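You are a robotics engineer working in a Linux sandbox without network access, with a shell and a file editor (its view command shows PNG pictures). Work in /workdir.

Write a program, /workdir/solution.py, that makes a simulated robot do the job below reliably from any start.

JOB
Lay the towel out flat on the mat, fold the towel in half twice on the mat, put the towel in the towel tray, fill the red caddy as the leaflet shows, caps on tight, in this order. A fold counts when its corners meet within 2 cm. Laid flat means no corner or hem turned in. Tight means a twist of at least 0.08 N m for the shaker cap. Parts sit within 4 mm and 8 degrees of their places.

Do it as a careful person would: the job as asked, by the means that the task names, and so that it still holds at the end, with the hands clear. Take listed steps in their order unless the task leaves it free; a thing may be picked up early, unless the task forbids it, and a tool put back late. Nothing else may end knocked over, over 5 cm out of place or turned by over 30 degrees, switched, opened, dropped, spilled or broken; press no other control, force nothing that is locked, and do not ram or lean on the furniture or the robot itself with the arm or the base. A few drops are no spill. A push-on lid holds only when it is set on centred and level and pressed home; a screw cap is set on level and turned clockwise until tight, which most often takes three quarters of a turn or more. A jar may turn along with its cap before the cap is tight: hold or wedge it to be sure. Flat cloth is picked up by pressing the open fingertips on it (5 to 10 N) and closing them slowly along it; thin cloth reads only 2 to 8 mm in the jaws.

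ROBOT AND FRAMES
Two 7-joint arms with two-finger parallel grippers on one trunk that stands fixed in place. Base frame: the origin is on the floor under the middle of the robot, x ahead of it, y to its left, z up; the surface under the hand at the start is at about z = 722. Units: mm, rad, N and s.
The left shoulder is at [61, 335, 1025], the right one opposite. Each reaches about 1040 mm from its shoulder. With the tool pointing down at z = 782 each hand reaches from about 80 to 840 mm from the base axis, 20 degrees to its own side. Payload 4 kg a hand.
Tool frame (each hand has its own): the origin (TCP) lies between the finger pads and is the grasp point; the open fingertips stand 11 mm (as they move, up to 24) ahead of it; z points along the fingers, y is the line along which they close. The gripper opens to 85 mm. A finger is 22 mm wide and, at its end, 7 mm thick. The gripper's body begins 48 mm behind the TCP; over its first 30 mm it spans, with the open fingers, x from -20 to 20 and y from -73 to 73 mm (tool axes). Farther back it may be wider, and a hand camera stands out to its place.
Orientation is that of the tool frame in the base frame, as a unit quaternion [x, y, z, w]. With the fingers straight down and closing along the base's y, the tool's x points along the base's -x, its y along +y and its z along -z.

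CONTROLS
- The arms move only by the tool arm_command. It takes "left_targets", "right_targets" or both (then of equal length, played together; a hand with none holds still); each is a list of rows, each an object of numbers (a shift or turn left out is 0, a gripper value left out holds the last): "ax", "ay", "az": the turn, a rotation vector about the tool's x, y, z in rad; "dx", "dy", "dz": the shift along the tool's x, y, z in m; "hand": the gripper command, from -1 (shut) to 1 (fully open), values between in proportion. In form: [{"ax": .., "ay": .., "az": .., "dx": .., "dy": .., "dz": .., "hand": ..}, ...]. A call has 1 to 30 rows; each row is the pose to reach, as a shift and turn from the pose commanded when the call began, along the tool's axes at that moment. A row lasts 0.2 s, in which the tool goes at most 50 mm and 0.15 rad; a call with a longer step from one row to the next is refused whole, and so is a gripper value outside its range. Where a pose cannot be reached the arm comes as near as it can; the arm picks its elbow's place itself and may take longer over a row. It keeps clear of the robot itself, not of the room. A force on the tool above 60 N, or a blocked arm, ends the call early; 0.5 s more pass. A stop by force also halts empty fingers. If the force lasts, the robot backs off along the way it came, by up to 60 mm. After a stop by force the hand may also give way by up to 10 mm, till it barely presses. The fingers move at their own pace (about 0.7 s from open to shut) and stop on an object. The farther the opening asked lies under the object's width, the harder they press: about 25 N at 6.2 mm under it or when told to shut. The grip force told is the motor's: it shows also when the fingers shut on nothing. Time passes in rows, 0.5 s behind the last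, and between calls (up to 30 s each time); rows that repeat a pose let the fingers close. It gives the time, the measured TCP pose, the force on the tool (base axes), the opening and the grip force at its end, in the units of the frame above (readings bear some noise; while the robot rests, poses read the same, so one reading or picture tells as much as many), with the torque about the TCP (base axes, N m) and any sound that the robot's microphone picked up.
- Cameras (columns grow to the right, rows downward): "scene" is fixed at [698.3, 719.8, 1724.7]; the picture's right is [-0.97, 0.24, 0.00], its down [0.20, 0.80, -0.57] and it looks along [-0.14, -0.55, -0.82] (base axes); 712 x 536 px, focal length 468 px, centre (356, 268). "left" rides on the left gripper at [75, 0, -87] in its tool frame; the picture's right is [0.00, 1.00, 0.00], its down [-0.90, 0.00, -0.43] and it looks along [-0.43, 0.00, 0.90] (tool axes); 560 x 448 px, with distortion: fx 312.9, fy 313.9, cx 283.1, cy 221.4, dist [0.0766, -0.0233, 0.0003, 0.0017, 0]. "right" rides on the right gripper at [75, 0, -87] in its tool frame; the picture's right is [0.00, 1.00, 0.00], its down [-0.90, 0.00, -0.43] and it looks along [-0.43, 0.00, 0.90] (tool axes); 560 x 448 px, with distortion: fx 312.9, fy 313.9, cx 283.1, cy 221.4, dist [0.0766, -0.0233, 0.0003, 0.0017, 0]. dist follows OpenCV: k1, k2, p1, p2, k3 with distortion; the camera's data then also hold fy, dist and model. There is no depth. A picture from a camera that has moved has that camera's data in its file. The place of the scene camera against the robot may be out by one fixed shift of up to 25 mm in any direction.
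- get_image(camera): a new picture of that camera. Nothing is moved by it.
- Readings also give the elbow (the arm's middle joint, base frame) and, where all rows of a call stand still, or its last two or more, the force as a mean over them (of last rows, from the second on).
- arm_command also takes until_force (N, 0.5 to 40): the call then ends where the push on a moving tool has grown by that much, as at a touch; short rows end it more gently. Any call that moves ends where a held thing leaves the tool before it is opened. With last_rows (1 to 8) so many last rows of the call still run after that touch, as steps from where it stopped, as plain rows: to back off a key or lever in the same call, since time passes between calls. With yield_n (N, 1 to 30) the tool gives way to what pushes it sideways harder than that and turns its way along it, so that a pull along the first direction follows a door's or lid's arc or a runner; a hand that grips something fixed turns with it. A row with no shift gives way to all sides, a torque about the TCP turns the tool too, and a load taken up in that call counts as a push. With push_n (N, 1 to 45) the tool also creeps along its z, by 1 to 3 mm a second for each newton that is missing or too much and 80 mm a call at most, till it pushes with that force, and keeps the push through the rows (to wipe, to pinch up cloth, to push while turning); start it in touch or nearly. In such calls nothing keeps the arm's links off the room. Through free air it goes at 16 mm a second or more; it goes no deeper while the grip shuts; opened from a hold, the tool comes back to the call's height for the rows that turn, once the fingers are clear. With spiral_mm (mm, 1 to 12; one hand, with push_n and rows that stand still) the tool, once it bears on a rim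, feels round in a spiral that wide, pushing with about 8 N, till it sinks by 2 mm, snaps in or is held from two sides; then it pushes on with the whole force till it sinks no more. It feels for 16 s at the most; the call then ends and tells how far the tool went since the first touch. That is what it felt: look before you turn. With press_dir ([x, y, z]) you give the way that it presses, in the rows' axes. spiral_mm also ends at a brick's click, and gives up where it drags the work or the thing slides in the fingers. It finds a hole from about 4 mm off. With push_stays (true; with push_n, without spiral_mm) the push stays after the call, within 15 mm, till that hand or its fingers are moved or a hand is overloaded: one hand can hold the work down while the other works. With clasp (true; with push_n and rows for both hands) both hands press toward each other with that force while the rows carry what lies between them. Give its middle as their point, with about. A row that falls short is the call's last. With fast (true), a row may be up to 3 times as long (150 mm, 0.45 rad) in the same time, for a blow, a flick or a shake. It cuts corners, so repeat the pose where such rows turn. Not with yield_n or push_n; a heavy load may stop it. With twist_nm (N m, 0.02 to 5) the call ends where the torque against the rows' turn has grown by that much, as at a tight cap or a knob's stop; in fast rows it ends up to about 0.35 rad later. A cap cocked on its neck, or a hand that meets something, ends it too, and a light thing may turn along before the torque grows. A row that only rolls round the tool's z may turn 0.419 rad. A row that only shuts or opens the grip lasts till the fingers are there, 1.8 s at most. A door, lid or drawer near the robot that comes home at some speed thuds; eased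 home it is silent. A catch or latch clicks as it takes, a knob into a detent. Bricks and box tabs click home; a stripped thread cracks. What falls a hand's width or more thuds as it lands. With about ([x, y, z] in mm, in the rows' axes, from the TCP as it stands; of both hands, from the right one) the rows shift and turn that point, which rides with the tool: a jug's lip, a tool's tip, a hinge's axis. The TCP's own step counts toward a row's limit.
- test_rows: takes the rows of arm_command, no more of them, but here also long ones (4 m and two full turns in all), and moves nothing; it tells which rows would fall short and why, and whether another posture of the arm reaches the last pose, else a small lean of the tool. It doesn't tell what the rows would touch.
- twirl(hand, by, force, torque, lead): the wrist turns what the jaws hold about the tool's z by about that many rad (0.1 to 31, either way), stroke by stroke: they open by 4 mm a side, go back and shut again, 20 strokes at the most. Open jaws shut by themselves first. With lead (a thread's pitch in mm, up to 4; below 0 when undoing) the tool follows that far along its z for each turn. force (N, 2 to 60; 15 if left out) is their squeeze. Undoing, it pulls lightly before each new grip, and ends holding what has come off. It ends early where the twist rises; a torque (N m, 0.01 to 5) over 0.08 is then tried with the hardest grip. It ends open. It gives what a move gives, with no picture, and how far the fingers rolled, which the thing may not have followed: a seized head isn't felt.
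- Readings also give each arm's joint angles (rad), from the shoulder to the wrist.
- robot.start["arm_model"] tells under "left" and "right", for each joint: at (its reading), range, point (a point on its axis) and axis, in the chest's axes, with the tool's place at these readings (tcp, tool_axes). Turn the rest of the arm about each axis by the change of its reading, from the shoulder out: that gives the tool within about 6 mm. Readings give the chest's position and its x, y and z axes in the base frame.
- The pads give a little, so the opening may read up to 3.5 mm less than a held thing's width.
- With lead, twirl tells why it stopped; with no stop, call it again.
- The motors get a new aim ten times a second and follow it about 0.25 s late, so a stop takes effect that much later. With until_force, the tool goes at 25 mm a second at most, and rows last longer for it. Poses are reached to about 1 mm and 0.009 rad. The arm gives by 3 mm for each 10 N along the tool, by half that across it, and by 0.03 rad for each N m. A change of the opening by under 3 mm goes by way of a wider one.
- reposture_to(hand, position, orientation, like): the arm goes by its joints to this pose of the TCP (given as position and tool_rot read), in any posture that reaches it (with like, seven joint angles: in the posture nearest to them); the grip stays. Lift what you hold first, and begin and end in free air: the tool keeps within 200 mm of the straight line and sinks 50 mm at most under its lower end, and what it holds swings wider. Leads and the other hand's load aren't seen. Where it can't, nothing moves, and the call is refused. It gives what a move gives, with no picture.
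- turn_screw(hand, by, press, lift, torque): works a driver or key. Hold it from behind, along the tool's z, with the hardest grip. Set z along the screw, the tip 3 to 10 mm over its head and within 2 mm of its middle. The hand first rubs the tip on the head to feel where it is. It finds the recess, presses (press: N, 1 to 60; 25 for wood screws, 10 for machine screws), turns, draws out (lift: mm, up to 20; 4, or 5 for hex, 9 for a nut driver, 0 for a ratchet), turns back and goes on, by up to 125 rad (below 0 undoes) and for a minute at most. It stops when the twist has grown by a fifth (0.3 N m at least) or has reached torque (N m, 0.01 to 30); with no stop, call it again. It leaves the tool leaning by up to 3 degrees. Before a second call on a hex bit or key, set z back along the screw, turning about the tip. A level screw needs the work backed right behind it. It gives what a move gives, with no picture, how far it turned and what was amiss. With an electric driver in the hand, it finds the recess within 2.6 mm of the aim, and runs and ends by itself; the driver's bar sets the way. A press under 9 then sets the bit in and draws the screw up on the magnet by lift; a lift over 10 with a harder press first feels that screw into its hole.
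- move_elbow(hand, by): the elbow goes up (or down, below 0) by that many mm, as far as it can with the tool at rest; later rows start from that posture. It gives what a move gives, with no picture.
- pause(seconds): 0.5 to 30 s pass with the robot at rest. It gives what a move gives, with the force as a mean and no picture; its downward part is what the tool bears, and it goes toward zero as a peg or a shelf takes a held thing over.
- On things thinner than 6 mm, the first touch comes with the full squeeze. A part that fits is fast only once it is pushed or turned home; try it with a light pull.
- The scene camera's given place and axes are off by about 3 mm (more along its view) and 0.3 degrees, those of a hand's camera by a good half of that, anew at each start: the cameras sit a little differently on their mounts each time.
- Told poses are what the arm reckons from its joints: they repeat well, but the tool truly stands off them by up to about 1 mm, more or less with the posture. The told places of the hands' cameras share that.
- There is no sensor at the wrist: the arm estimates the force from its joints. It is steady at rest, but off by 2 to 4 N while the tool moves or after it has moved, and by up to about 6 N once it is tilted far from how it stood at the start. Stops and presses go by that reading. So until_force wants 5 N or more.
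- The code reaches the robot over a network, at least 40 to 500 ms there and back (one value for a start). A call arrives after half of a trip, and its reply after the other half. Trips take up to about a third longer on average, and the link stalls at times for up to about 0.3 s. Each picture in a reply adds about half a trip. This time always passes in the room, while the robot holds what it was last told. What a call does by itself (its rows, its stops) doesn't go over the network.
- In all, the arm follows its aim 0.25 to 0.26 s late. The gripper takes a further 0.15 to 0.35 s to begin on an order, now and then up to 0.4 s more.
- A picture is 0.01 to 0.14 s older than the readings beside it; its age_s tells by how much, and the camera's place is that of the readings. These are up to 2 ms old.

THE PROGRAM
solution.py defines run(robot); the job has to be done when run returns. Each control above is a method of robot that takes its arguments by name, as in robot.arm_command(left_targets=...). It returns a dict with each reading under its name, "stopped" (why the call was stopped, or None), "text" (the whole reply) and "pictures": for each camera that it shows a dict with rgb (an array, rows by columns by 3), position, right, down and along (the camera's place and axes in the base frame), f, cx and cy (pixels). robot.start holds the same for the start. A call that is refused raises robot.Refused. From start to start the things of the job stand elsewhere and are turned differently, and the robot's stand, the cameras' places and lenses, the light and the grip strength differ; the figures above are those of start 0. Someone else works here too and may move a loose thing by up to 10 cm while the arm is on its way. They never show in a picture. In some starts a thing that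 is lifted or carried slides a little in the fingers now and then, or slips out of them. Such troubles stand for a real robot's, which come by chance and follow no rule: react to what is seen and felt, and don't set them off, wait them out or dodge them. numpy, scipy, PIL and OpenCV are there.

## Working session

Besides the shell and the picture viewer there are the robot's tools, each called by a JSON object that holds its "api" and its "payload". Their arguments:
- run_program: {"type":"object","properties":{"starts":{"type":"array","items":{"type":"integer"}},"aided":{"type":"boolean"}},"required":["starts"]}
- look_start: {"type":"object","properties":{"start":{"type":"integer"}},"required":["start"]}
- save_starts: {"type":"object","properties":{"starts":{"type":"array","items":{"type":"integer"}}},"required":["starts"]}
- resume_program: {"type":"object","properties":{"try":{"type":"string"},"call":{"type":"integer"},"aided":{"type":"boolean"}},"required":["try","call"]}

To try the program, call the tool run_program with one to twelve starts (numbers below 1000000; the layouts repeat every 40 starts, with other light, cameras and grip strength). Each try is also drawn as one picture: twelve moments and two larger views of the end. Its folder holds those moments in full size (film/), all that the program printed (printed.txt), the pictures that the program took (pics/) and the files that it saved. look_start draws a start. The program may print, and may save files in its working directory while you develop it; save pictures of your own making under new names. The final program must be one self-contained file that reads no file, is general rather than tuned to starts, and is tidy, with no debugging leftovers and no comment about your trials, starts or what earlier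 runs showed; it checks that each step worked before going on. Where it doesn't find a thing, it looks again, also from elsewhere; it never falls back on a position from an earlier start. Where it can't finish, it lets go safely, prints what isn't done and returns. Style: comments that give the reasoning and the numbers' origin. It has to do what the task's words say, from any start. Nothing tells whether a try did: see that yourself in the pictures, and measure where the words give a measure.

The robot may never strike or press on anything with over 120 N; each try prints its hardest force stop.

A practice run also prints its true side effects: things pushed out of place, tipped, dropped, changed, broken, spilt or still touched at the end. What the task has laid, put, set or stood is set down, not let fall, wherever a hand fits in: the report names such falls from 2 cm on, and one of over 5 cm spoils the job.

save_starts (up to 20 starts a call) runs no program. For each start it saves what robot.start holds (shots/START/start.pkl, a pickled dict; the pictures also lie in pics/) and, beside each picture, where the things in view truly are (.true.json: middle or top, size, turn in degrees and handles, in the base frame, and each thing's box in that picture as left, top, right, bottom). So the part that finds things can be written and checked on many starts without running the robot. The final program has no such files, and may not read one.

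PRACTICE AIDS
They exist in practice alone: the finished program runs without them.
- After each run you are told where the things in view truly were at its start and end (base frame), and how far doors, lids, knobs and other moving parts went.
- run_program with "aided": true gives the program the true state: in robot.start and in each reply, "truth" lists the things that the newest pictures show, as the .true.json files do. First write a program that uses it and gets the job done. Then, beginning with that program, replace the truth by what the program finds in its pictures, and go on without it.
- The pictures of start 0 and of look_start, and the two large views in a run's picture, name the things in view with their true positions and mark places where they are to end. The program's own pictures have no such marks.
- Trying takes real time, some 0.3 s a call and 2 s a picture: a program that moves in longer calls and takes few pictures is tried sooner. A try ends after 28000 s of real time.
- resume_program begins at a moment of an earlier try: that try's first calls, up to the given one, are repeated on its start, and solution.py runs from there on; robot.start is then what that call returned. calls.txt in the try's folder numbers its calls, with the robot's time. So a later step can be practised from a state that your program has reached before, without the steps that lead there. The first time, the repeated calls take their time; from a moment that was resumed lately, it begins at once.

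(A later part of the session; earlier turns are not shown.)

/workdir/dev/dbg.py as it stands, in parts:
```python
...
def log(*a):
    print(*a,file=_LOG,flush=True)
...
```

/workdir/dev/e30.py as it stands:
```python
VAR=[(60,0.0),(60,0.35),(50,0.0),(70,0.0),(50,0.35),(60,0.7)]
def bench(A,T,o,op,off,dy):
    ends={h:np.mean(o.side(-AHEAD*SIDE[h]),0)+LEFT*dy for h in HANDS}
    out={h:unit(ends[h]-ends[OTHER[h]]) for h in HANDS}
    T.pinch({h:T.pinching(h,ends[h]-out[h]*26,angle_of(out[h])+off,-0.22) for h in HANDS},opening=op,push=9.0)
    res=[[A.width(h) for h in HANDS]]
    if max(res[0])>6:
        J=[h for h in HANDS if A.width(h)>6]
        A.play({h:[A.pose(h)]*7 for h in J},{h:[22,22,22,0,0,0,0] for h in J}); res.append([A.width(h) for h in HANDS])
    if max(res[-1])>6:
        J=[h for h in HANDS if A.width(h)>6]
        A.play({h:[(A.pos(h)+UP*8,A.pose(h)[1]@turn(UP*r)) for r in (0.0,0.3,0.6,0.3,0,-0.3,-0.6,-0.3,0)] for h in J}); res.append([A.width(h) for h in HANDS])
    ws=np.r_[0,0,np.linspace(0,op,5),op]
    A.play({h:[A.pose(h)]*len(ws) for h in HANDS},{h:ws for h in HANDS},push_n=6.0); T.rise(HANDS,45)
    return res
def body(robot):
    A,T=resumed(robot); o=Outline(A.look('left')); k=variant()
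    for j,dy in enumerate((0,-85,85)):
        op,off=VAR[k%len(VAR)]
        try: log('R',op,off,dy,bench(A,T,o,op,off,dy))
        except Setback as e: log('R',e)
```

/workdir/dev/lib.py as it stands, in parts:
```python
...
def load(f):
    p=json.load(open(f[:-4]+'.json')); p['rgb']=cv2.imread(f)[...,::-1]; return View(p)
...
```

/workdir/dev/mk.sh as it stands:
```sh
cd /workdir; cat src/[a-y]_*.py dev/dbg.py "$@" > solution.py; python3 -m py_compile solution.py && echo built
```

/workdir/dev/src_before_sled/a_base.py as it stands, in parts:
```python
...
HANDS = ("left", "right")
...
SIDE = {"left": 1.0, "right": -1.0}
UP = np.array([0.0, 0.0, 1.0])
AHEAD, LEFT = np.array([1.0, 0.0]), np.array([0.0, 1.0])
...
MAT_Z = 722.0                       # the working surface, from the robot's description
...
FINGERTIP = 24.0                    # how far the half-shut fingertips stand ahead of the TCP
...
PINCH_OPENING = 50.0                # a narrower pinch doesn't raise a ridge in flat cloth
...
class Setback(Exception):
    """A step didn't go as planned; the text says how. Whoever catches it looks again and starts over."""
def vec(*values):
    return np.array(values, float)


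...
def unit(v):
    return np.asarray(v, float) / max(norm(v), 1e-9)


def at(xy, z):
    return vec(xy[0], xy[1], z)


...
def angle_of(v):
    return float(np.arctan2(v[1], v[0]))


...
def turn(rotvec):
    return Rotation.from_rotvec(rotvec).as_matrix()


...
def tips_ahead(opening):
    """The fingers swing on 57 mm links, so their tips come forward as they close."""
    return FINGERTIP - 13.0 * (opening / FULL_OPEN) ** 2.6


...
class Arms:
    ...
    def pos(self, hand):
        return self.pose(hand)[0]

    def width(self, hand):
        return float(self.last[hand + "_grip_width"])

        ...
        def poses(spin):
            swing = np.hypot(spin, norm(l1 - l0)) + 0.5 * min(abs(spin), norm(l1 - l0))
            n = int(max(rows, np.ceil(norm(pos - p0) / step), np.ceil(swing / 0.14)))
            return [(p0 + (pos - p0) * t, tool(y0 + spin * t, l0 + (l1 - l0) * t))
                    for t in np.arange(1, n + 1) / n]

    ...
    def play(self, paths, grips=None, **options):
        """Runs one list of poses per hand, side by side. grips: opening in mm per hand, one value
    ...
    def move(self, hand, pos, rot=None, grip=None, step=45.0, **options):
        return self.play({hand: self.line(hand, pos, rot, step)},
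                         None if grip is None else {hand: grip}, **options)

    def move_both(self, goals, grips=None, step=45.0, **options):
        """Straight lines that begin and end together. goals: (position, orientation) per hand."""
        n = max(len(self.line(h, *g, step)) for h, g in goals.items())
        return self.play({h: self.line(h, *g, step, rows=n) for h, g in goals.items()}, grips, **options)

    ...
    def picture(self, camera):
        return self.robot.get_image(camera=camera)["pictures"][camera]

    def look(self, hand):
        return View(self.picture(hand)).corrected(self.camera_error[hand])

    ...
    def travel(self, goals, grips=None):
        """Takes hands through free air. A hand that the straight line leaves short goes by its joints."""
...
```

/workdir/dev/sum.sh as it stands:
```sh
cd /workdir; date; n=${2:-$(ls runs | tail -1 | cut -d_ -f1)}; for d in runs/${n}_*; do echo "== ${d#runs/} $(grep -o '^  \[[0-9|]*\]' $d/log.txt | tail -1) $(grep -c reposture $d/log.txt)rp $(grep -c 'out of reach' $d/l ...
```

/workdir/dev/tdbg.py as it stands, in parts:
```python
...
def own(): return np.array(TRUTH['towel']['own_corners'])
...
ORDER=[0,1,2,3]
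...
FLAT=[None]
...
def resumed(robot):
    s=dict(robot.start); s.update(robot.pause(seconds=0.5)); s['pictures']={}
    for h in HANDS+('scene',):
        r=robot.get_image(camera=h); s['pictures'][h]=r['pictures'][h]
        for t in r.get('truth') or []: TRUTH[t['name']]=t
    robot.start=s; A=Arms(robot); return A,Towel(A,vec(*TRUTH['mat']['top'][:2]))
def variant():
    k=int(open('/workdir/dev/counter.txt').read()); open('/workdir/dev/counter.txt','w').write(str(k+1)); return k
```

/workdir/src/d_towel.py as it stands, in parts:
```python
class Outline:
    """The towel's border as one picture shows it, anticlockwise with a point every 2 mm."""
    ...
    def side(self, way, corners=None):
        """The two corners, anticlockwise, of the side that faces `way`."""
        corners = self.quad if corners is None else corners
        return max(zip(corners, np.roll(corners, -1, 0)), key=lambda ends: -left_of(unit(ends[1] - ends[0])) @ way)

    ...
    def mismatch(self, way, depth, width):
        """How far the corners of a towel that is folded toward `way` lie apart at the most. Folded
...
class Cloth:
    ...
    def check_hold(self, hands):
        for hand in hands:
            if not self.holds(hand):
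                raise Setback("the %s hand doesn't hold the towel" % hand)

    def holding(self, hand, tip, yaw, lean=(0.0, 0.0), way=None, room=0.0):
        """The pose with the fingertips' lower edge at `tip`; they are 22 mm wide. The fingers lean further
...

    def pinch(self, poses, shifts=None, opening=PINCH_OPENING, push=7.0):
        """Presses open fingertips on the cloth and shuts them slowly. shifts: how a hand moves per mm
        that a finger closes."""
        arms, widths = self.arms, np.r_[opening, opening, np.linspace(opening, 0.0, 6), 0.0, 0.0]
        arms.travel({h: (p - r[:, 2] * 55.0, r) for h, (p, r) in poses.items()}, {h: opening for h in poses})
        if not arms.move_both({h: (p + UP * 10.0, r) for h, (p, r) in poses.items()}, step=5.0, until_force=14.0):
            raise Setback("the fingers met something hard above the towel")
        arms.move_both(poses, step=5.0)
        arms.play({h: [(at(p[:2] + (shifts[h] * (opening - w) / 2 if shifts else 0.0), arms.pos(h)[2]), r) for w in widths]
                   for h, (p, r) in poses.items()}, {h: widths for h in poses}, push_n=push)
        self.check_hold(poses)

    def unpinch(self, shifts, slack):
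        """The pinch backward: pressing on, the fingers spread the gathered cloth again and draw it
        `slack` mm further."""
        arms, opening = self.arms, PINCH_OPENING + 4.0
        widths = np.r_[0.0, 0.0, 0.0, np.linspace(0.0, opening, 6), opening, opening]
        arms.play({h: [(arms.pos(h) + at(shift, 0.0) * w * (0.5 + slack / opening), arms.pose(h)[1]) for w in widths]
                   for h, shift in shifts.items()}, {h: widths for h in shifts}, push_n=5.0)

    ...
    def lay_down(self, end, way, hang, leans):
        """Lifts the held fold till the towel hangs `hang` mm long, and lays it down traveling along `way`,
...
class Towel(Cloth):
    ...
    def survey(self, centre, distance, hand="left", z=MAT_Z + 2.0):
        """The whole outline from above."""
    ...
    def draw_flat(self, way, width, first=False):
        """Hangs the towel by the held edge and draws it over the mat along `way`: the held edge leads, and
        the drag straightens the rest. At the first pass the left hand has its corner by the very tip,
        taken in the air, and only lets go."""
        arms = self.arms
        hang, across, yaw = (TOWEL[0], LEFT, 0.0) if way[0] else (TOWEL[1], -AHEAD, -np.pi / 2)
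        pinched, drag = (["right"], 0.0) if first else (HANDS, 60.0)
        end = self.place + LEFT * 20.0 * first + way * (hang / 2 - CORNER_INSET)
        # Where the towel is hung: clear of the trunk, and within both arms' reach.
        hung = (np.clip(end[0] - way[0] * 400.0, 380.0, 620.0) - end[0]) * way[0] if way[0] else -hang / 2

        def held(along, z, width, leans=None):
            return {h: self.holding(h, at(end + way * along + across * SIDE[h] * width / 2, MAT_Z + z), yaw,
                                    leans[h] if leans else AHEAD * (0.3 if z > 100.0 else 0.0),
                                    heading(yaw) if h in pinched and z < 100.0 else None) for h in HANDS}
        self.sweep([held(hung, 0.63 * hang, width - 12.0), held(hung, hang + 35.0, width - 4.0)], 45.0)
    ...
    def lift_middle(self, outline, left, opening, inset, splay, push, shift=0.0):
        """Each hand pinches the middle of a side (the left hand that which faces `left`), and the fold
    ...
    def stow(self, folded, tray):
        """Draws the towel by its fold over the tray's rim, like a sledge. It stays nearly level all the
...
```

```bash
cd /workdir && python3 - <<'F'
s=open('src/d_towel.py').read()
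def rep(a,b,n=1):
    global s
    assert s.count(a)==n,(a,s.count(a))
    s=s.replace(a,b)
i=s.index("    def pinch(self"); j=s.index("    def unpinch(")
s=s[:i]+'''    def pinch(self, poses, shifts=None, opening=PINCH_OPENING, push=7.0, twist=0.0):
        """Presses open fingertips on the cloth and shuts them slowly. shifts: how a hand moves per mm that a
        finger closes. Met squarely, the crest of a ridge of several layers can prop the jaws apart and
        leave the inner layers loose; a hand that twists while it closes meets it aslant and buckles it."""
        arms, widths = self.arms, np.r_[opening, opening, np.linspace(opening, 0.0, 6), 0.0, 0.0]
        spins = [turn(UP * twist * share) for share in np.clip((np.arange(10) - 2.0) / 4.0, 0.0, 1.0)]
        arms.travel({h: (p - r[:, 2] * 55.0, r) for h, (p, r) in poses.items()}, {h: opening for h in poses})
        if not arms.move_both({h: (p + UP * 10.0, r) for h, (p, r) in poses.items()}, step=5.0, until_force=14.0):
            raise Setback("the fingers met something hard above the towel")
        arms.move_both(poses, step=5.0)
        arms.play({h: [(at(p[:2] + (shifts[h] * (opening - w) / 2 if shifts else 0.0), arms.pos(h)[2]), spin @ r)
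                       for w, spin in zip(widths, spins)] for h, (p, r) in poses.items()},
                  {h: widths for h in poses}, push_n=push)
        if twist:
            arms.move_both({h: (arms.pos(h) + UP * 3.0, r) for h, (_, r) in poses.items()})
        self.check_hold(poses)

'''+s[j:]
open('src/d_towel.py','w').write(s)
t=open('dev/e30.py').read()
t=t.replace("VAR=[(60,0.0),(60,0.35),(50,0.0),(70,0.0),(50,0.35),(60,0.7)]","VAR=[(60,0.45),(52,0.45),(60,-0.45),(60,0.55)]")
t=t.replace("angle_of(out[h])+off,-0.22) for h in HANDS},opening=op,push=9.0)","angle_of(out[h]),-0.22) for h in HANDS},opening=op,push=9.0,twist=off)")
open('dev/e30.py','w').write(t)
F
echo 0 > dev/counter.txt; bash dev/mk.sh dev/tdbg.py dev/e30.py
```

```text
built
```

{"api": "resume_program", "payload": {"try": "062_start0", "call": 152, "aided": true}}

```text
start 0: the program ran to its end; ended at 457 s after 33 calls; force stops 0; side effects: none; picture: runs/067_start0/film.png
truly, at the start (base frame, mm): towel middle [850.0, 152.0, 740.0], its own corners [[795.0, 213.0, 723.0], [898.0, 227.0, 723.0], [889.0, 139.0, 754.0], [771.0, 48.0, 723.0]], 30% lying open; mat top [650.0, 5.0, 722.0], turned -90.0 degrees; tray top [560.0, -390.0, 724.0], turned -90.0 degrees; spill kit caddy middle [448.0, 384.0, 736.0], turned -92.0 degrees; absorber bottle middle [869.0, 449.0, 757.0], turned 42.0 degrees; eyewash bottle middle [611.0, 376.0, 757.0], turned 120.0 degrees; bag roll middle [719.0, 213.0, 757.0], turned 67.0 degrees; test strip tube middle [697.0, 548.0, 750.0], turned -3.0 degrees; hazard tape middle [697.0, 366.0, 729.0], turned 6.0 degrees; glove pack middle [549.0, 237.0, 752.0], turned -119.0 degrees; shaker cap middle [634.0, 449.0, 727.0],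 turned -110.0 degrees; dust cap middle [640.0, 544.0, 730.0], turned 150.0 degrees
truly, at the end (base frame, mm): towel middle [554.0, -92.0, 728.0], its own corners [[450.0, -1.0, 723.0], [475.0, -226.0, 723.0], [462.0, -208.0, 726.0], [464.0, 3.0, 723.0]], 42% lying open; mat top [650.0, 5.0, 722.0], turned -90.0 degrees; tray top [560.0, -390.0, 724.0], turned -90.0 degrees; spill kit caddy middle [448.0, 384.0, 736.0], turned -92.0 degrees; absorber bottle middle [869.0, 449.0, 757.0], turned 42.0 degrees; eyewash bottle middle [611.0, 376.0, 757.0], turned 120.0 degrees; bag roll middle [719.0, 213.0, 757.0], turned 67.0 degrees; test strip tube middle [697.0, 548.0, 750.0], turned -3.0 degrees; hazard tape middle [697.0, 366.0, 729.0], turned 6.0 degrees; glove pack middle [549.0, 237.0, 752.0], turned -119.0 degrees; shaker cap middle [634.0, 449.0, 727.0], turned -110.0 degrees; dust cap middle [640.0, 544.0, 730.0], turned 150.0 degrees; towel tray middle [560.0, -390.0, 735.0], turned -90.0 degrees
```

{"api": "resume_program", "payload": {"try": "062_start0", "call": 152, "aided": true}}

```text
start 0: the program ran to its end; ended at 435 s after 30 calls; force stops 0; side effects: none; picture: runs/068_start0/film.png
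truly, at the start (base frame, mm): towel middle [850.0, 152.0, 740.0], its own corners [[795.0, 213.0, 723.0], [898.0, 227.0, 723.0], [889.0, 139.0, 754.0], [771.0, 48.0, 723.0]], 30% lying open; mat top [650.0, 5.0, 722.0], turned -90.0 degrees; tray top [560.0, -390.0, 724.0], turned -90.0 degrees; spill kit caddy middle [448.0, 384.0, 736.0], turned -92.0 degrees; absorber bottle middle [869.0, 449.0, 757.0], turned 42.0 degrees; eyewash bottle middle [611.0, 376.0, 757.0], turned 120.0 degrees; bag roll middle [719.0, 213.0, 757.0], turned 67.0 degrees; test strip tube middle [697.0, 548.0, 750.0], turned -3.0 degrees; hazard tape middle [697.0, 366.0, 729.0], turned 6.0 degrees; glove pack middle [549.0, 237.0, 752.0], turned -119.0 degrees; shaker cap middle [634.0, 449.0, 727.0], turned -110.0 degrees; dust cap middle [640.0, 544.0, 730.0], turned 150.0 degrees
truly, at the end (base frame, mm): towel middle [559.0, -97.0, 727.0], its own corners [[444.0, 11.0, 723.0], [504.0, -247.0, 723.0], [495.0, -240.0, 725.0], [450.0, 1.0, 725.0]], 45% lying open; mat top [650.0, 5.0, 722.0], turned -90.0 degrees; tray top [560.0, -390.0, 724.0], turned -90.0 degrees; spill kit caddy middle [448.0, 384.0, 736.0], turned -92.0 degrees; absorber bottle middle [869.0, 449.0, 757.0], turned 42.0 degrees; eyewash bottle middle [611.0, 376.0, 757.0], turned 120.0 degrees; bag roll middle [719.0, 213.0, 757.0], turned 67.0 degrees; test strip tube middle [697.0, 548.0, 750.0], turned -3.0 degrees; hazard tape middle [697.0, 366.0, 729.0], turned 6.0 degrees; glove pack middle [549.0, 237.0, 752.0], turned -119.0 degrees; shaker cap middle [634.0, 449.0, 727.0], turned -110.0 degrees; dust cap middle [640.0, 544.0, 730.0], turned 150.0 degrees; towel tray middle [560.0, -390.0,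 735.0], turned -90.0 degrees
```

```bash
cd /workdir && for n in $(ls runs | cut -d_ -f1 | sort -u | tail -2); do bash dev/sum.sh '^R' $n 300 | sed "s/'//g"; done
```

```text
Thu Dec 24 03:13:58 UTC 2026
== 067_start0   [457|241] 0rp 0oor
R 60 0.45 0 [[10.8,4.0],[11.2,4.0],[11.2,4.0]]
R 60 0.45 -85 [[5.5,10.8],[5.5,10.4],[5.5,8.7]]
R 60 0.45 85 [[6.8,3.6],[6.1,3.6],[4.0,3.6]]
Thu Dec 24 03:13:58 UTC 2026
== 068_start0   [435|205] 0rp 0oor
R 52 0.45 0 [[6.1,3.6],[4.4,3.6]]
R 52 0.45 -85 [[10.4,10.4],[10.4,10.1],[10.4,10.1]]
R 52 0.45 85 [[3.6,3.2]]
```

```bash
cd /workdir && python3 - <<'F'
s=open('src/d_towel.py').read()
i=s.index("    def pinch(self"); j=s.index("    def unpinch(")
old=open('dev/src_before_sled/d_towel.py').read()
s=s[:i]+old[old.index("    def pinch(self"):old.index("    def unpinch(")]+s[j:]
s=s.replace("""                                    leans[h] if leans else AHEAD * (0.3 if z > 100.0 else 0.0),
""","""                                    leans[h] if leans else aloft[h] * (z > 100.0 or not way[0]),
""")
s=s.replace("""        pinched, drag = (["right"]""","""        # Behind each other, the near hand leans to pass under the far arm.
        aloft = {"left": vec(0.3, 0.0 if way[0] else -0.5), "right": vec(0.3 if way[0] else 0.0, 0.0)}
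        pinched, drag = (["right"]""")
open('src/d_towel.py','w').write(s)
F
cat > dev/e31.py <<'F'
def flat_pinch(T,h,xy,yaw,lean,op,push):
    A=T.arms; p,r=T.holding(h,at(xy,MAT_Z+3),yaw,lean); ws=np.r_[op,op,np.linspace(op,0,8),0,0]
    def back(w): return r[:,2]*(FINGERTIP-tips_ahead(w))
    A.travel({h:(p+back(op)+UP*50,r)},{h:op})
    A.move(h,p+back(op)+UP*8,step=8.0,until_force=14.0); A.move(h,p+back(op),step=4.0)
    A.play({h:[(p+back(w),r) for w in ws]},{h:ws},push_n=push,press_dir=(r.T@-UP).tolist())
def body(robot):
    A,T=resumed(robot); o=Outline(A.look('left')); k=variant(); tray=(T.mat+vec(-90,-395),0.0); end=vec(max(tray[0][0],420),T.mat[1]-140)
    C=own(); FLAT[0]=C; R=sorted(np.argsort(C[:,1])[:2]); 
    ORDER[:]=json.load(open('/workdir/runs/062_start0/outl.json'))[-1]['order']
    if k<2:
        T.lift_middle(o,-AHEAD,60.0,26.0,0.22,9.0,LEFT*(5.5,-5.5)[k])
        T.lay_down(end,-LEFT,120.0,lambda z:(vec(0.35,-0.3*(z>60)),vec(-0.22,0.0)))
    else:
        near,far=(np.mean(o.side(-AHEAD*SIDE[h]),0) for h in HANDS); u=unit(far-near)
        flat_pinch(T,'left',near+u*22,angle_of(u),u*1.0,80.0,9.0); A.picture('left')
        flat_pinch(T,'right',far-u*26,angle_of(u),-u*0.22,80.0,9.0); A.picture('right')
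        log('R w',[A.width(h) for h in HANDS])
        T.lay_down(end,-LEFT,110.0,lambda z:(vec(0.6,-0.3*(z>60)),vec(-0.22,0.0)))
    tw=T.survey(end+LEFT*45,330.0); tw.mismatch(-LEFT,148.0,200.0)
    T.stow(tw,tray).mismatch(-LEFT,148.0,200.0)
F
echo 0 > dev/counter.txt; bash dev/mk.sh dev/tdbg.py dev/e31.py
```

```text
built
```

{"api": "resume_program", "payload": {"try": "062_start0", "call": 152, "aided": true}}

```text
start 0: the program ran to its end; ended at 436 s after 34 calls; force stops 0; side effects: none; picture: runs/069_start0/film.png
truly, at the start (base frame, mm): towel middle [850.0, 152.0, 740.0], its own corners [[795.0, 213.0, 723.0], [898.0, 227.0, 723.0], [889.0, 139.0, 754.0], [771.0, 48.0, 723.0]], 30% lying open; mat top [650.0, 5.0, 722.0], turned -90.0 degrees; tray top [560.0, -390.0, 724.0], turned -90.0 degrees; spill kit caddy middle [448.0, 384.0, 736.0], turned -92.0 degrees; absorber bottle middle [869.0, 449.0, 757.0], turned 42.0 degrees; eyewash bottle middle [611.0, 376.0, 757.0], turned 120.0 degrees; bag roll middle [719.0, 213.0, 757.0], turned 67.0 degrees; test strip tube middle [697.0, 548.0, 750.0], turned -3.0 degrees; hazard tape middle [697.0, 366.0, 729.0], turned 6.0 degrees; glove pack middle [549.0, 237.0, 752.0], turned -119.0 degrees; shaker cap middle [634.0, 449.0, 727.0], turned -110.0 degrees; dust cap middle [640.0, 544.0, 730.0], turned 150.0 degrees
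truly, at the end (base frame, mm): towel middle [563.0, -388.0, 729.0], its own corners [[509.0, -291.0, 743.0], [509.0, -289.0, 744.0], [459.0, -320.0, 725.0], [459.0, -351.0, 727.0]], 30% lying open; mat top [650.0, 5.0, 722.0], turned -90.0 degrees; tray top [560.0, -390.0, 724.0], turned -90.0 degrees; spill kit caddy middle [448.0, 384.0, 736.0], turned -92.0 degrees; absorber bottle middle [869.0, 449.0, 757.0], turned 42.0 degrees; eyewash bottle middle [611.0, 376.0, 757.0], turned 120.0 degrees; bag roll middle [719.0, 213.0, 757.0], turned 67.0 degrees; test strip tube middle [697.0, 548.0, 750.0], turned -3.0 degrees; hazard tape middle [697.0, 366.0, 729.0], turned 6.0 degrees; glove pack middle [549.0, 237.0, 752.0], turned -119.0 degrees; shaker cap middle [634.0, 449.0, 727.0], turned -110.0 degrees; dust cap middle [640.0, 544.0, 730.0], turned 150.0 degrees; towel tray middle [560.0, -390.0, 735.0], turned -90.0 degrees; lockout padlock middle [490.0, -743.0, 755.0], turned -8.0 degrees; pocket lamp middle [573.0, -758.0, 753.0], turned -90.0 degrees; leaflet middle [899.0, -415.0, 804.0], turned -90.0 degrees
```

{"api": "resume_program", "payload": {"try": "062_start0", "call": 152, "aided": true}}

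```text
start 0: the program ran to its end; ended at 417 s after 29 calls; force stops 0; side effects: sk cloth is still touched; picture: runs/070_start0/film.png
truly, at the start (base frame, mm): towel middle [850.0, 152.0, 740.0], its own corners [[795.0, 213.0, 723.0], [898.0, 227.0, 723.0], [889.0, 139.0, 754.0], [771.0, 48.0, 723.0]], 30% lying open; mat top [650.0, 5.0, 722.0], turned -90.0 degrees; tray top [560.0, -390.0, 724.0], turned -90.0 degrees; spill kit caddy middle [448.0, 384.0, 736.0], turned -92.0 degrees; absorber bottle middle [869.0, 449.0, 757.0], turned 42.0 degrees; eyewash bottle middle [611.0, 376.0, 757.0], turned 120.0 degrees; bag roll middle [719.0, 213.0, 757.0], turned 67.0 degrees; test strip tube middle [697.0, 548.0, 750.0], turned -3.0 degrees; hazard tape middle [697.0, 366.0, 729.0], turned 6.0 degrees; glove pack middle [549.0, 237.0, 752.0], turned -119.0 degrees; shaker cap middle [634.0, 449.0, 727.0], turned -110.0 degrees; dust cap middle [640.0, 544.0, 730.0], turned 150.0 degrees
truly, at the end (base frame, mm): towel middle [547.0, -87.0, 728.0], its own corners [[452.0, -14.0, 723.0], [456.0, -32.0, 723.0], [447.0, -50.0, 723.0], [453.0, -26.0, 725.0]], 24% lying open; mat top [650.0, 5.0, 722.0], turned -90.0 degrees; tray top [560.0, -390.0, 724.0], turned -90.0 degrees; spill kit caddy middle [448.0, 384.0, 736.0], turned -92.0 degrees; absorber bottle middle [869.0, 449.0, 757.0], turned 42.0 degrees; eyewash bottle middle [611.0, 376.0, 757.0], turned 120.0 degrees; bag roll middle [719.0, 213.0, 757.0], turned 67.0 degrees; test strip tube middle [697.0, 548.0, 750.0], turned -3.0 degrees; hazard tape middle [697.0, 366.0, 729.0], turned 6.0 degrees; glove pack middle [549.0, 237.0, 752.0], turned -119.0 degrees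; shaker cap middle [634.0, 449.0, 727.0], turned -110.0 degrees; dust cap middle [640.0, 544.0, 730.0], turned 150.0 degrees; towel tray middle [560.0, -390.0, 735.0], turned -90.0 degrees; leaflet middle [899.0, -415.0, 804.0], turned -90.0 degrees
```

{"api": "resume_program", "payload": {"try": "062_start0", "call": 152, "aided": true}}

```text
start 0: the program ran to its end; ended at 453 s after 40 calls; force stops 0; side effects: none; picture: runs/071_start0/film.png
truly, at the start (base frame, mm): towel middle [850.0, 152.0, 740.0], its own corners [[795.0, 213.0, 723.0], [898.0, 227.0, 723.0], [889.0, 139.0, 754.0], [771.0, 48.0, 723.0]], 30% lying open; mat top [650.0, 5.0, 722.0], turned -90.0 degrees; tray top [560.0, -390.0, 724.0], turned -90.0 degrees; spill kit caddy middle [448.0, 384.0, 736.0], turned -92.0 degrees; absorber bottle middle [869.0, 449.0, 757.0], turned 42.0 degrees; eyewash bottle middle [611.0, 376.0, 757.0], turned 120.0 degrees; bag roll middle [719.0, 213.0, 757.0], turned 67.0 degrees; test strip tube middle [697.0, 548.0, 750.0], turned -3.0 degrees; hazard tape middle [697.0, 366.0, 729.0], turned 6.0 degrees; glove pack middle [549.0, 237.0, 752.0], turned -119.0 degrees; shaker cap middle [634.0, 449.0, 727.0], turned -110.0 degrees; dust cap middle [640.0, 544.0, 730.0], turned 150.0 degrees
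truly, at the end (base frame, mm): towel middle [559.0, -400.0, 728.0], its own corners [[468.0, -328.0, 730.0], [470.0, -325.0, 729.0], [462.0, -335.0, 725.0], [466.0, -338.0, 729.0]], 26% lying open; mat top [650.0, 5.0, 722.0], turned -90.0 degrees; tray top [560.0, -390.0, 724.0], turned -90.0 degrees; spill kit caddy middle [448.0, 384.0, 736.0], turned -92.0 degrees; absorber bottle middle [869.0, 449.0, 757.0], turned 42.0 degrees; eyewash bottle middle [611.0, 376.0, 757.0], turned 120.0 degrees; bag roll middle [719.0, 213.0, 757.0], turned 67.0 degrees; test strip tube middle [697.0, 548.0, 750.0], turned -3.0 degrees; hazard tape middle [697.0, 366.0, 729.0], turned 6.0 degrees; glove pack middle [549.0, 237.0, 752.0], turned -119.0 degrees; shaker cap middle [634.0, 449.0, 727.0], turned -110.0 degrees; dust cap middle [640.0, 544.0, 730.0], turned 150.0 degrees; towel tray middle [560.0, -390.0, 735.0], turned -90.0 degrees; lockout padlock middle [490.0, -743.0, 755.0], turned -8.0 degrees; pocket lamp middle [573.0, -758.0, 753.0], turned -90.0 degrees; leaflet middle [899.0, -415.0, 804.0], turned -90.0 degrees
```

```bash
cd /workdir && for n in $(ls runs | cut -d_ -f1 | sort -u | tail -3); do bash dev/sum.sh '^R|reach' $n 300 | sed "s/'//g"; done
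```

```text
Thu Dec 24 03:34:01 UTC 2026
== 069_start0   [436|220] 0rp 0oor
R w [10.4,8.4] [9.7,3.6]
R seen 330 [222,191,144,191] 72 [[-23,4],[24,-14],[24,32],[-25,-21]] dz 2 top 30
R mis 41 [148,200]
R seen 330 [228,193,153,207] 81 [[-25,-7],[25,24],[25,22],[-25,-38]] dz 19 top 32
R mis 74 [148,200]
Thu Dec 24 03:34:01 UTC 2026
== 070_start0   [417|140] 0rp 0oor
R w [4.4,12.3] [4.4,12.3]
R seen 330 [204,194,156,157] 36 [[-6,-20],[4,-2],[0,16],[2,4]] dz 2 top 35
R mis 19 [148,200]
R EXC ^^^^^^^^^^^^^^^^^^^^^^^^^^^^^^^^^^^^^|  File "solution.py",line 685,in sweep|    self.check_hold(paths)|    ~~~~~~~~~~~~~~~^^^^^^^|  File "solution.py",line 626,in check_hold|    raise Setback("the %s hand doesnt hold the towel" % hand)|<run_path>.Setback: the right hand doesnt hold the 
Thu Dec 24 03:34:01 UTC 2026
== 071_start0   [453|234] 0rp 0oor
R w [6.1,4.8]
R seen 330 [205,194,151,158] 18 [[-4,-9],[4,7],[2,7],[-2,-6]] dz 4 top 25
R mis 17 [148,200]
R seen 330 [207,195,155,154] 14 [[-4,-4],[4,6],[2,4],[0,-6]] dz 5 top 23
R mis 14 [148,200]
```

```bash
cd /workdir; ls; wc -l src/* dev/*.py | tail -80; cat src/a_base.py
```

```text
__pycache__
dev
pics
runs
shots
solution.py
src
start0
   336 src/a_base.py
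   140 src/b_view.py
    59 src/c_table.py
   535 src/d_towel.py
   174 src/e_shapes.py
    85 src/f_caddy.py
   286 src/g_kit.py
    12 dev/arms.py
    31 dev/base0.py
    13 dev/call.py
    50 dev/dbg.py
    45 dev/e1.py
    73 dev/e10.py
    37 dev/e11.py
     3 dev/e12.py
    10 dev/e13.py
    57 dev/e2.py
    10 dev/e20.py
    10 dev/e21.py
    26 dev/e22.py
    22 dev/e23.py
    30 dev/e24.py
     9 dev/e25.py
    13 dev/e26.py
    33 dev/e27.py
    23 dev/e28.py
     4 dev/e29.py
    25 dev/e3.py
    21 dev/e30.py
    21 dev/e31.py
    12 dev/e4.py
    19 dev/e5.py
     7 dev/e6.py
    26 dev/e7.py
     7 dev/e8.py
    23 dev/e9.py
    82 dev/ec.py
    39 dev/f1.py
    31 dev/f2.py
    20 dev/flatstat.py
    27 dev/kdbg.py
    34 dev/lib.py
    11 dev/mont.py
   388 dev/old_towel.py
   374 dev/old_towel2.py
    11 dev/order.py
    19 dev/show.py
    10 dev/surv.py
    16 dev/t1.py
    20 dev/t2.py
     7 dev/t3.py
    10 dev/t4.py
    10 dev/t5.py
    60 dev/tdbg.py
     8 dev/truth.py
  3464 total
import copy
import functools
import itertools

import numpy as np
import cv2
from scipy import ndimage
from scipy.optimize import least_squares
from scipy.spatial.transform import Rotation

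HANDS = ("left", "right")
OTHER = {"left": "right", "right": "left"}
SIDE = {"left": 1.0, "right": -1.0}
UP = np.array([0.0, 0.0, 1.0])
AHEAD, LEFT = np.array([1.0, 0.0]), np.array([0.0, 1.0])
DOWN = np.diag([-1.0, 1.0, -1.0])   # fingers down, closing along y, camera toward the robot
MAT_Z = 722.0                       # the working surface, from the robot's description
TABLE_Z = 720.0                     # the mat is 2 mm thick
FULL_OPEN = 85.0
FINGERTIP = 24.0                    # how far the half-shut fingertips stand ahead of the TCP

# Sizes in mm, measured with the hands' cameras.
MAT_SIZE = np.array([540.0, 520.0])
TRAY_SIZE = np.array([280.0, 210.0])   # along the middle of its rim
TRAY_FLOOR, TRAY_TOP = 724.0, 746.0
TOWEL = (395.0, 295.0)
PINCH_OPENING = 50.0                # a narrower pinch doesn't raise a ridge in flat cloth
CORNER_INSET = 13.0                 # a fingertip this far inside an edge lies wholly on the cloth
HANG_Z = 1430.0                     # hung from here by a corner, the towel leaves room for a hand below


class Setback(Exception):
    """A step didn't go as planned; the text says how. Whoever catches it looks again and starts over."""


def vec(*values):
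    return np.array(values, float)


def norm(v):
    return float(np.linalg.norm(v))


def unit(v):
    return np.asarray(v, float) / max(norm(v), 1e-9)


def at(xy, z):
    return vec(xy[0], xy[1], z)


def heading(angle):
    return vec(np.cos(angle), np.sin(angle))


def angle_of(v):
    return float(np.arctan2(v[1], v[0]))


def left_of(v):
    return vec(-v[1], v[0])


def wrap(angle, period=2 * np.pi):
    return (angle + period / 2) % period - period / 2


def turn(rotvec):
    return Rotation.from_rotvec(rotvec).as_matrix()


def rotvec_of(matrix):
    return Rotation.from_matrix(matrix).as_rotvec()


def tool(yaw, lean=(0.0, 0.0)):
    """Orientation with the camera on the side `yaw`, the fingers swung from straight down
    toward the level direction `lean` by that vector's length (rad)."""
    return turn([lean[1], -lean[0], 0.0]) @ turn([0.0, 0.0, yaw - np.pi]) @ DOWN


def yaw_and_lean(rot):
    """The inverse of tool()."""
    z = rot[:, 2]
    lean = unit(z[:2]) * np.arccos(np.clip(-z[2], -1.0, 1.0))
    upright = turn([lean[1], -lean[0], 0.0]).T @ rot
    return angle_of(upright[:, 0]), lean


def tips_ahead(opening):
    """The fingers swing on 57 mm links, so their tips come forward as they close."""
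    return FINGERTIP - 13.0 * (opening / FULL_OPEN) ** 2.6


def hand_clearance(pos, rot, opening, points):
    """The least distance from the points to the hand, taken as boxes round the fingertips, the
    fingers, the body and the camera."""
    local = (points - pos) @ rot
    boxes = (((-11.0, -opening / 2 - 9.0, -12.0), (11.0, opening / 2 + 9.0, tips_ahead(opening))),
             ((-20.0, -opening / 2 - 30.0, -48.0), (20.0, opening / 2 + 30.0, -12.0)),
             ((-36.0, -73.0, -200.0), (36.0, 73.0, -48.0)), ((30.0, -35.0, -125.0), (100.0, 35.0, -65.0)))
    return min(np.linalg.norm(np.maximum(np.maximum(low - local, local - high), 0.0), axis=1).min(initial=1e3)
               for low, high in boxes)


class Kinematics:
    """One arm as shoulder ball, elbow hinge and wrist ball, built from the robot's own model."""

    def __init__(self, start, hand):
        model = start["arm_model"][hand]
        chest, axes = vec(*start["chest position"]), np.array(start["chest axes"], float).T
        self.q0 = vec(*model["at"])
        self.limits = np.array(model["range"], float)
        self.points = np.array(model["point"], float) @ axes.T + chest
        self.axes = np.array([unit(a) for a in model["axis"]]) @ axes.T
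        self.tcp0 = axes @ vec(*model["tcp"]) + chest
        self.rot0 = axes @ np.array(model["tool_axes"], float).T
        self.shoulder = self.points[1]
        self.upper = norm(self.points[3] - self.points[1])
        self.fore = norm(self.points[5] - self.points[3])
        self.hand_length = norm(self.tcp0 - self.points[5])

    def forward(self, q):
        """TCP, orientation, and the joints' points and axes at the angles q."""
        rot, shift, points, axes = np.eye(3), np.zeros(3), [], []
        steps = turn(self.axes * (q - self.q0)[:, None])
        for point, axis, step in zip(self.points, self.axes, steps):
            points.append(rot @ point + shift)
            axes.append(rot @ axis)
            shift = shift + rot @ (point - step @ point)
            rot = rot @ step
        return rot @ self.tcp0 + shift, rot @ self.rot0, np.array(points), np.array(axes)

    def wrist(self, pos, rot):
        return pos - rot[:, 2] * self.hand_length

    def azimuth(self, pos, rot):
        return angle_of(self.wrist(pos, rot) - self.shoulder)

    def elbow(self, pos, rot):
        """The elbow at its highest place for this pose; None if the wrist is out of range."""
        line = self.wrist(pos, rot) - self.shoulder
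        d = norm(line)
        if not 265.0 < d < self.upper + self.fore - 8.0:
            return None
        along = (d * d + self.upper ** 2 - self.fore ** 2) / (2 * d)
        rise = unit(UP - line * line[2] / (d * d))
        return self.shoulder + line * along / d + rise * np.sqrt(self.upper ** 2 - along ** 2)

    def wrist_angles(self, pos, rot):
        """The three wrist angles of the elbow-up posture, up to their signs; None if too far."""
        elbow = self.elbow(pos, rot)
        if elbow is None:
            return None
        fore = unit(self.wrist(pos, rot) - elbow)
        level = unit(np.cross(UP, self.wrist(pos, rot) - self.shoulder))
        hinge = unit(np.cross(fore, rot[:, 2]))
        outer = np.cross(rot[:, 2], hinge)
        return vec(np.arctan2(np.cross(level, hinge) @ fore, level @ hinge),
                   np.arccos(np.clip(fore @ rot[:, 2], -1.0, 1.0)),
                   np.arctan2(np.cross(outer, rot[:, 0]) @ rot[:, 2], outer @ rot[:, 0]))

    def reaches(self, pos, rot, margin=0.1):
        """Whether the elbow-up posture takes this pose with the wrist inside its ranges."""
        angles = self.wrist_angles(pos, rot)
        return angles is not None and bool(np.all(np.abs(angles) < self.limits[4:, 1] - margin))

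    def posture(self, pos, rot):
        """Joint angles for this pose with the elbow up and the arm not twisted."""
        elbow = self.elbow(pos, rot)

        def error(q):
            p, r, points, _ = self.forward(q)
            away = np.zeros(3) if elbow is None else (points[3] - elbow) * 0.1
            return np.r_[p - pos, 300.0 * rotvec_of(r @ rot.T), away]
        low, high = self.limits[:, 0] + 0.01, self.limits[:, 1] - 0.01
        seeds = [vec(self.azimuth(pos, rot), 0.5, 0.0, 1.5, 0.0, 1.0, roll) for roll in (0.0, -2.2, 2.2)]
        fits = [least_squares(error, np.clip(s, low, high), bounds=(low, high), max_nfev=40) for s in seeds]
        return min(fits, key=lambda fit: fit.cost).x


class Arms:
    """Moves the two hands through poses given in the base frame."""

    def __init__(self, robot):
        self.robot = robot
        self.last = robot.start
        self.kin = {h: Kinematics(robot.start, h) for h in HANDS}
        self.camera_error = {h: np.zeros(6) for h in HANDS}
        self.mount = {}     # each camera's place and axes in its tool frame, focal length, middle row
        for hand in HANDS:
            view, (pos, rot) = View(robot.start["pictures"][hand]), self.pose(hand)
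            self.mount[hand] = (rot.T @ (view.origin - pos), view.axes @ rot, *view.matrix[1, 1:])

    def pose(self, hand):
        return (vec(*self.last[hand + "_position"]),
                Rotation.from_quat(self.last[hand + "_tool_rot"]).as_matrix())

    def pos(self, hand):
        return self.pose(hand)[0]

    def width(self, hand):
        return float(self.last[hand + "_grip_width"])

    def force(self, hand):
        return vec(*self.last[hand + "_contact_force"])

    def line(self, hand, pos, rot=None, step=45.0, start=None, rows=1):
        """Poses along a straight line. The last joint has a gap in its range where the camera
        faces the shoulder, so the yaw goes the way round that does not cross it."""
        p0, r0 = start or self.pose(hand)
        rot = r0 if rot is None else rot
        pos = np.asarray(pos, float)
        (y0, l0), (y1, l1) = yaw_and_lean(r0), yaw_and_lean(rot)

        def poses(spin):
            swing = np.hypot(spin, norm(l1 - l0)) + 0.5 * min(abs(spin), norm(l1 - l0))
            n = int(max(rows, np.ceil(norm(pos - p0) / step), np.ceil(swing / 0.14)))
            return [(p0 + (pos - p0) * t, tool(y0 + spin * t, l0 + (l1 - l0) * t))
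                    for t in np.arange(1, n + 1) / n]

        def widest_roll(path):
            angles = [self.kin[hand].wrist_angles(*p) for p in [(p0, r0)] + path]
            return max((abs(a[2]) for a in angles if a is not None), default=0.0)
        spin = wrap(y1 - y0)
        path = poses(spin)
        if abs(spin) > 0.5 and widest_roll(path) > 2.8:
            other = poses(spin - np.sign(spin) * 2 * np.pi)
            return other if widest_roll(other) < widest_roll(path) - 0.05 else path
        return path

    def route(self, hand, stops, step=45.0):
        """Lines through several (position, orientation) stops."""
        path = []
        for pos, rot in stops:
            path += self.line(hand, pos, rot, step, path[-1] if path else None)
        return path

    def play(self, paths, grips=None, **options):
        """Runs one list of poses per hand, side by side. grips: opening in mm per hand, one value
        or one per row. Rows count from the measured pose, so that the arm's sag doesn't add up.
        Returns False if a call ended early."""
        n = max(len(p) for p in paths.values())
        for first in range(0, n, 30):
            call = {}
            for hand, path in paths.items():
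                p0, r0 = self.pose(hand)
                rows = []
                for i in range(first, min(first + 30, n)):
                    pos, rot = path[min(i, len(path) - 1)]
                    values = np.r_[r0.T @ (pos - p0) / 1000.0, rotvec_of(r0.T @ rot)]
                    row = dict(zip(("dx", "dy", "dz", "ax", "ay", "az"), values.tolist()))
                    if grips and hand in grips:
                        widths = np.atleast_1d(grips[hand])
                        width = widths[min(i, len(widths) - 1)]
                        row["hand"] = float(np.clip(2.0 * width / FULL_OPEN - 1.0, -1.0, 1.0))
                    rows.append(row)
                call[hand + "_targets"] = rows
            self.last = self.robot.arm_command(**call, **options)
            if self.last["stopped"] is not None or "out of reach" in self.last["text"]:
                return False
        return True

    def move(self, hand, pos, rot=None, grip=None, step=45.0, **options):
        return self.play({hand: self.line(hand, pos, rot, step)},
                         None if grip is None else {hand: grip}, **options)

    def move_both(self, goals, grips=None, step=45.0, **options):
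        """Straight lines that begin and end together. goals: (position, orientation) per hand."""
        n = max(len(self.line(h, *g, step)) for h, g in goals.items())
        return self.play({h: self.line(h, *g, step, rows=n) for h, g in goals.items()}, grips, **options)

    def grip(self, hands, width, **options):
        hands = [hands] if isinstance(hands, str) else hands
        return self.play({h: [self.pose(h)] for h in hands}, {h: width for h in hands}, **options)

    def pause(self, seconds=0.5):
        self.last = self.robot.pause(seconds=seconds)

    def picture(self, camera):
        return self.robot.get_image(camera=camera)["pictures"][camera]

    def look(self, hand):
        return View(self.picture(hand)).corrected(self.camera_error[hand])

    def settle_posture(self, hand):
        """Wide turns swing the elbow aside or flip the wrist, and later moves then run into a joint's
        end. The elbow is raised with the tool at rest. Unwinding the wrist swings the tool, so that
        is only done with an open hand high above the table."""
        pos, rot = self.pose(hand)
        elbow = self.kin[hand].elbow(pos, rot)
        if elbow is None:
            return
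        if norm(elbow - vec(*self.last[hand + "_elbow"])) > 130.0:
            try:
                self.last = self.robot.move_elbow(hand=hand, by=elbow[2] - self.last[hand + "_elbow"][2])
            except self.robot.Refused:
                pass
        joints = self.last[hand + "_joint angles"]
        wound = abs(joints[2]) > 1.3 or (abs(joints[4]) > 2.2 and rot[2, 2] < -0.75)
        if wound and pos[2] > 900.0 and self.width(hand) > FULL_OPEN - 3.0:
            self.reposture(hand, pos, rot)

    def reposture(self, hand, pos, rot):
        kin = self.kin[hand]
        like = kin.posture(pos, rot)
        try:
            self.last = self.robot.reposture_to(hand=hand, position=pos.tolist(), like=like.tolist(),
                                                orientation=Rotation.from_matrix(rot).as_quat().tolist())
        except self.robot.Refused:
            return False
        return True

    def travel(self, goals, grips=None):
        """Takes hands through free air. A hand that the straight line leaves short goes by its joints."""
        if not self.move_both(goals, grips):
            for hand, (pos, rot) in goals.items():
                if not self.move(hand, pos, rot) and not self.reposture(hand, pos, rot):
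                    raise Setback("the %s hand can't get to %s" % (hand, np.round(pos)))
        for hand in goals:
            self.settle_posture(hand)

    def look_pose(self, hand, point, distance, yaw=None, row=150.0):
        """The pose, as upright as the arm's reach allows, in which the hand's camera has `point`
        that far away in the middle of this picture row (the fingers hide the rows below 255)."""
        kin, (place, axes, focal, middle) = self.kin[hand], self.mount[hand]
        outward = unit((point - kin.shoulder)[:2])
        yaw = angle_of(outward) if yaw is None else yaw
        ray = unit(axes[2] + axes[1] * (row - middle) / focal)
        upright = heading(yaw) * np.arctan2(-ray[0], ray[2])
        for lean in sorted(np.arange(-0.6, 1.2, 0.05), key=abs):
            rot = tool(yaw, upright + outward * lean)
            pos = point - rot @ (place + ray * distance)
            if kin.reaches(pos, rot):
                return pos, rot
        raise Setback("the %s camera can't be aimed at %s" % (hand, np.round(point)))
```

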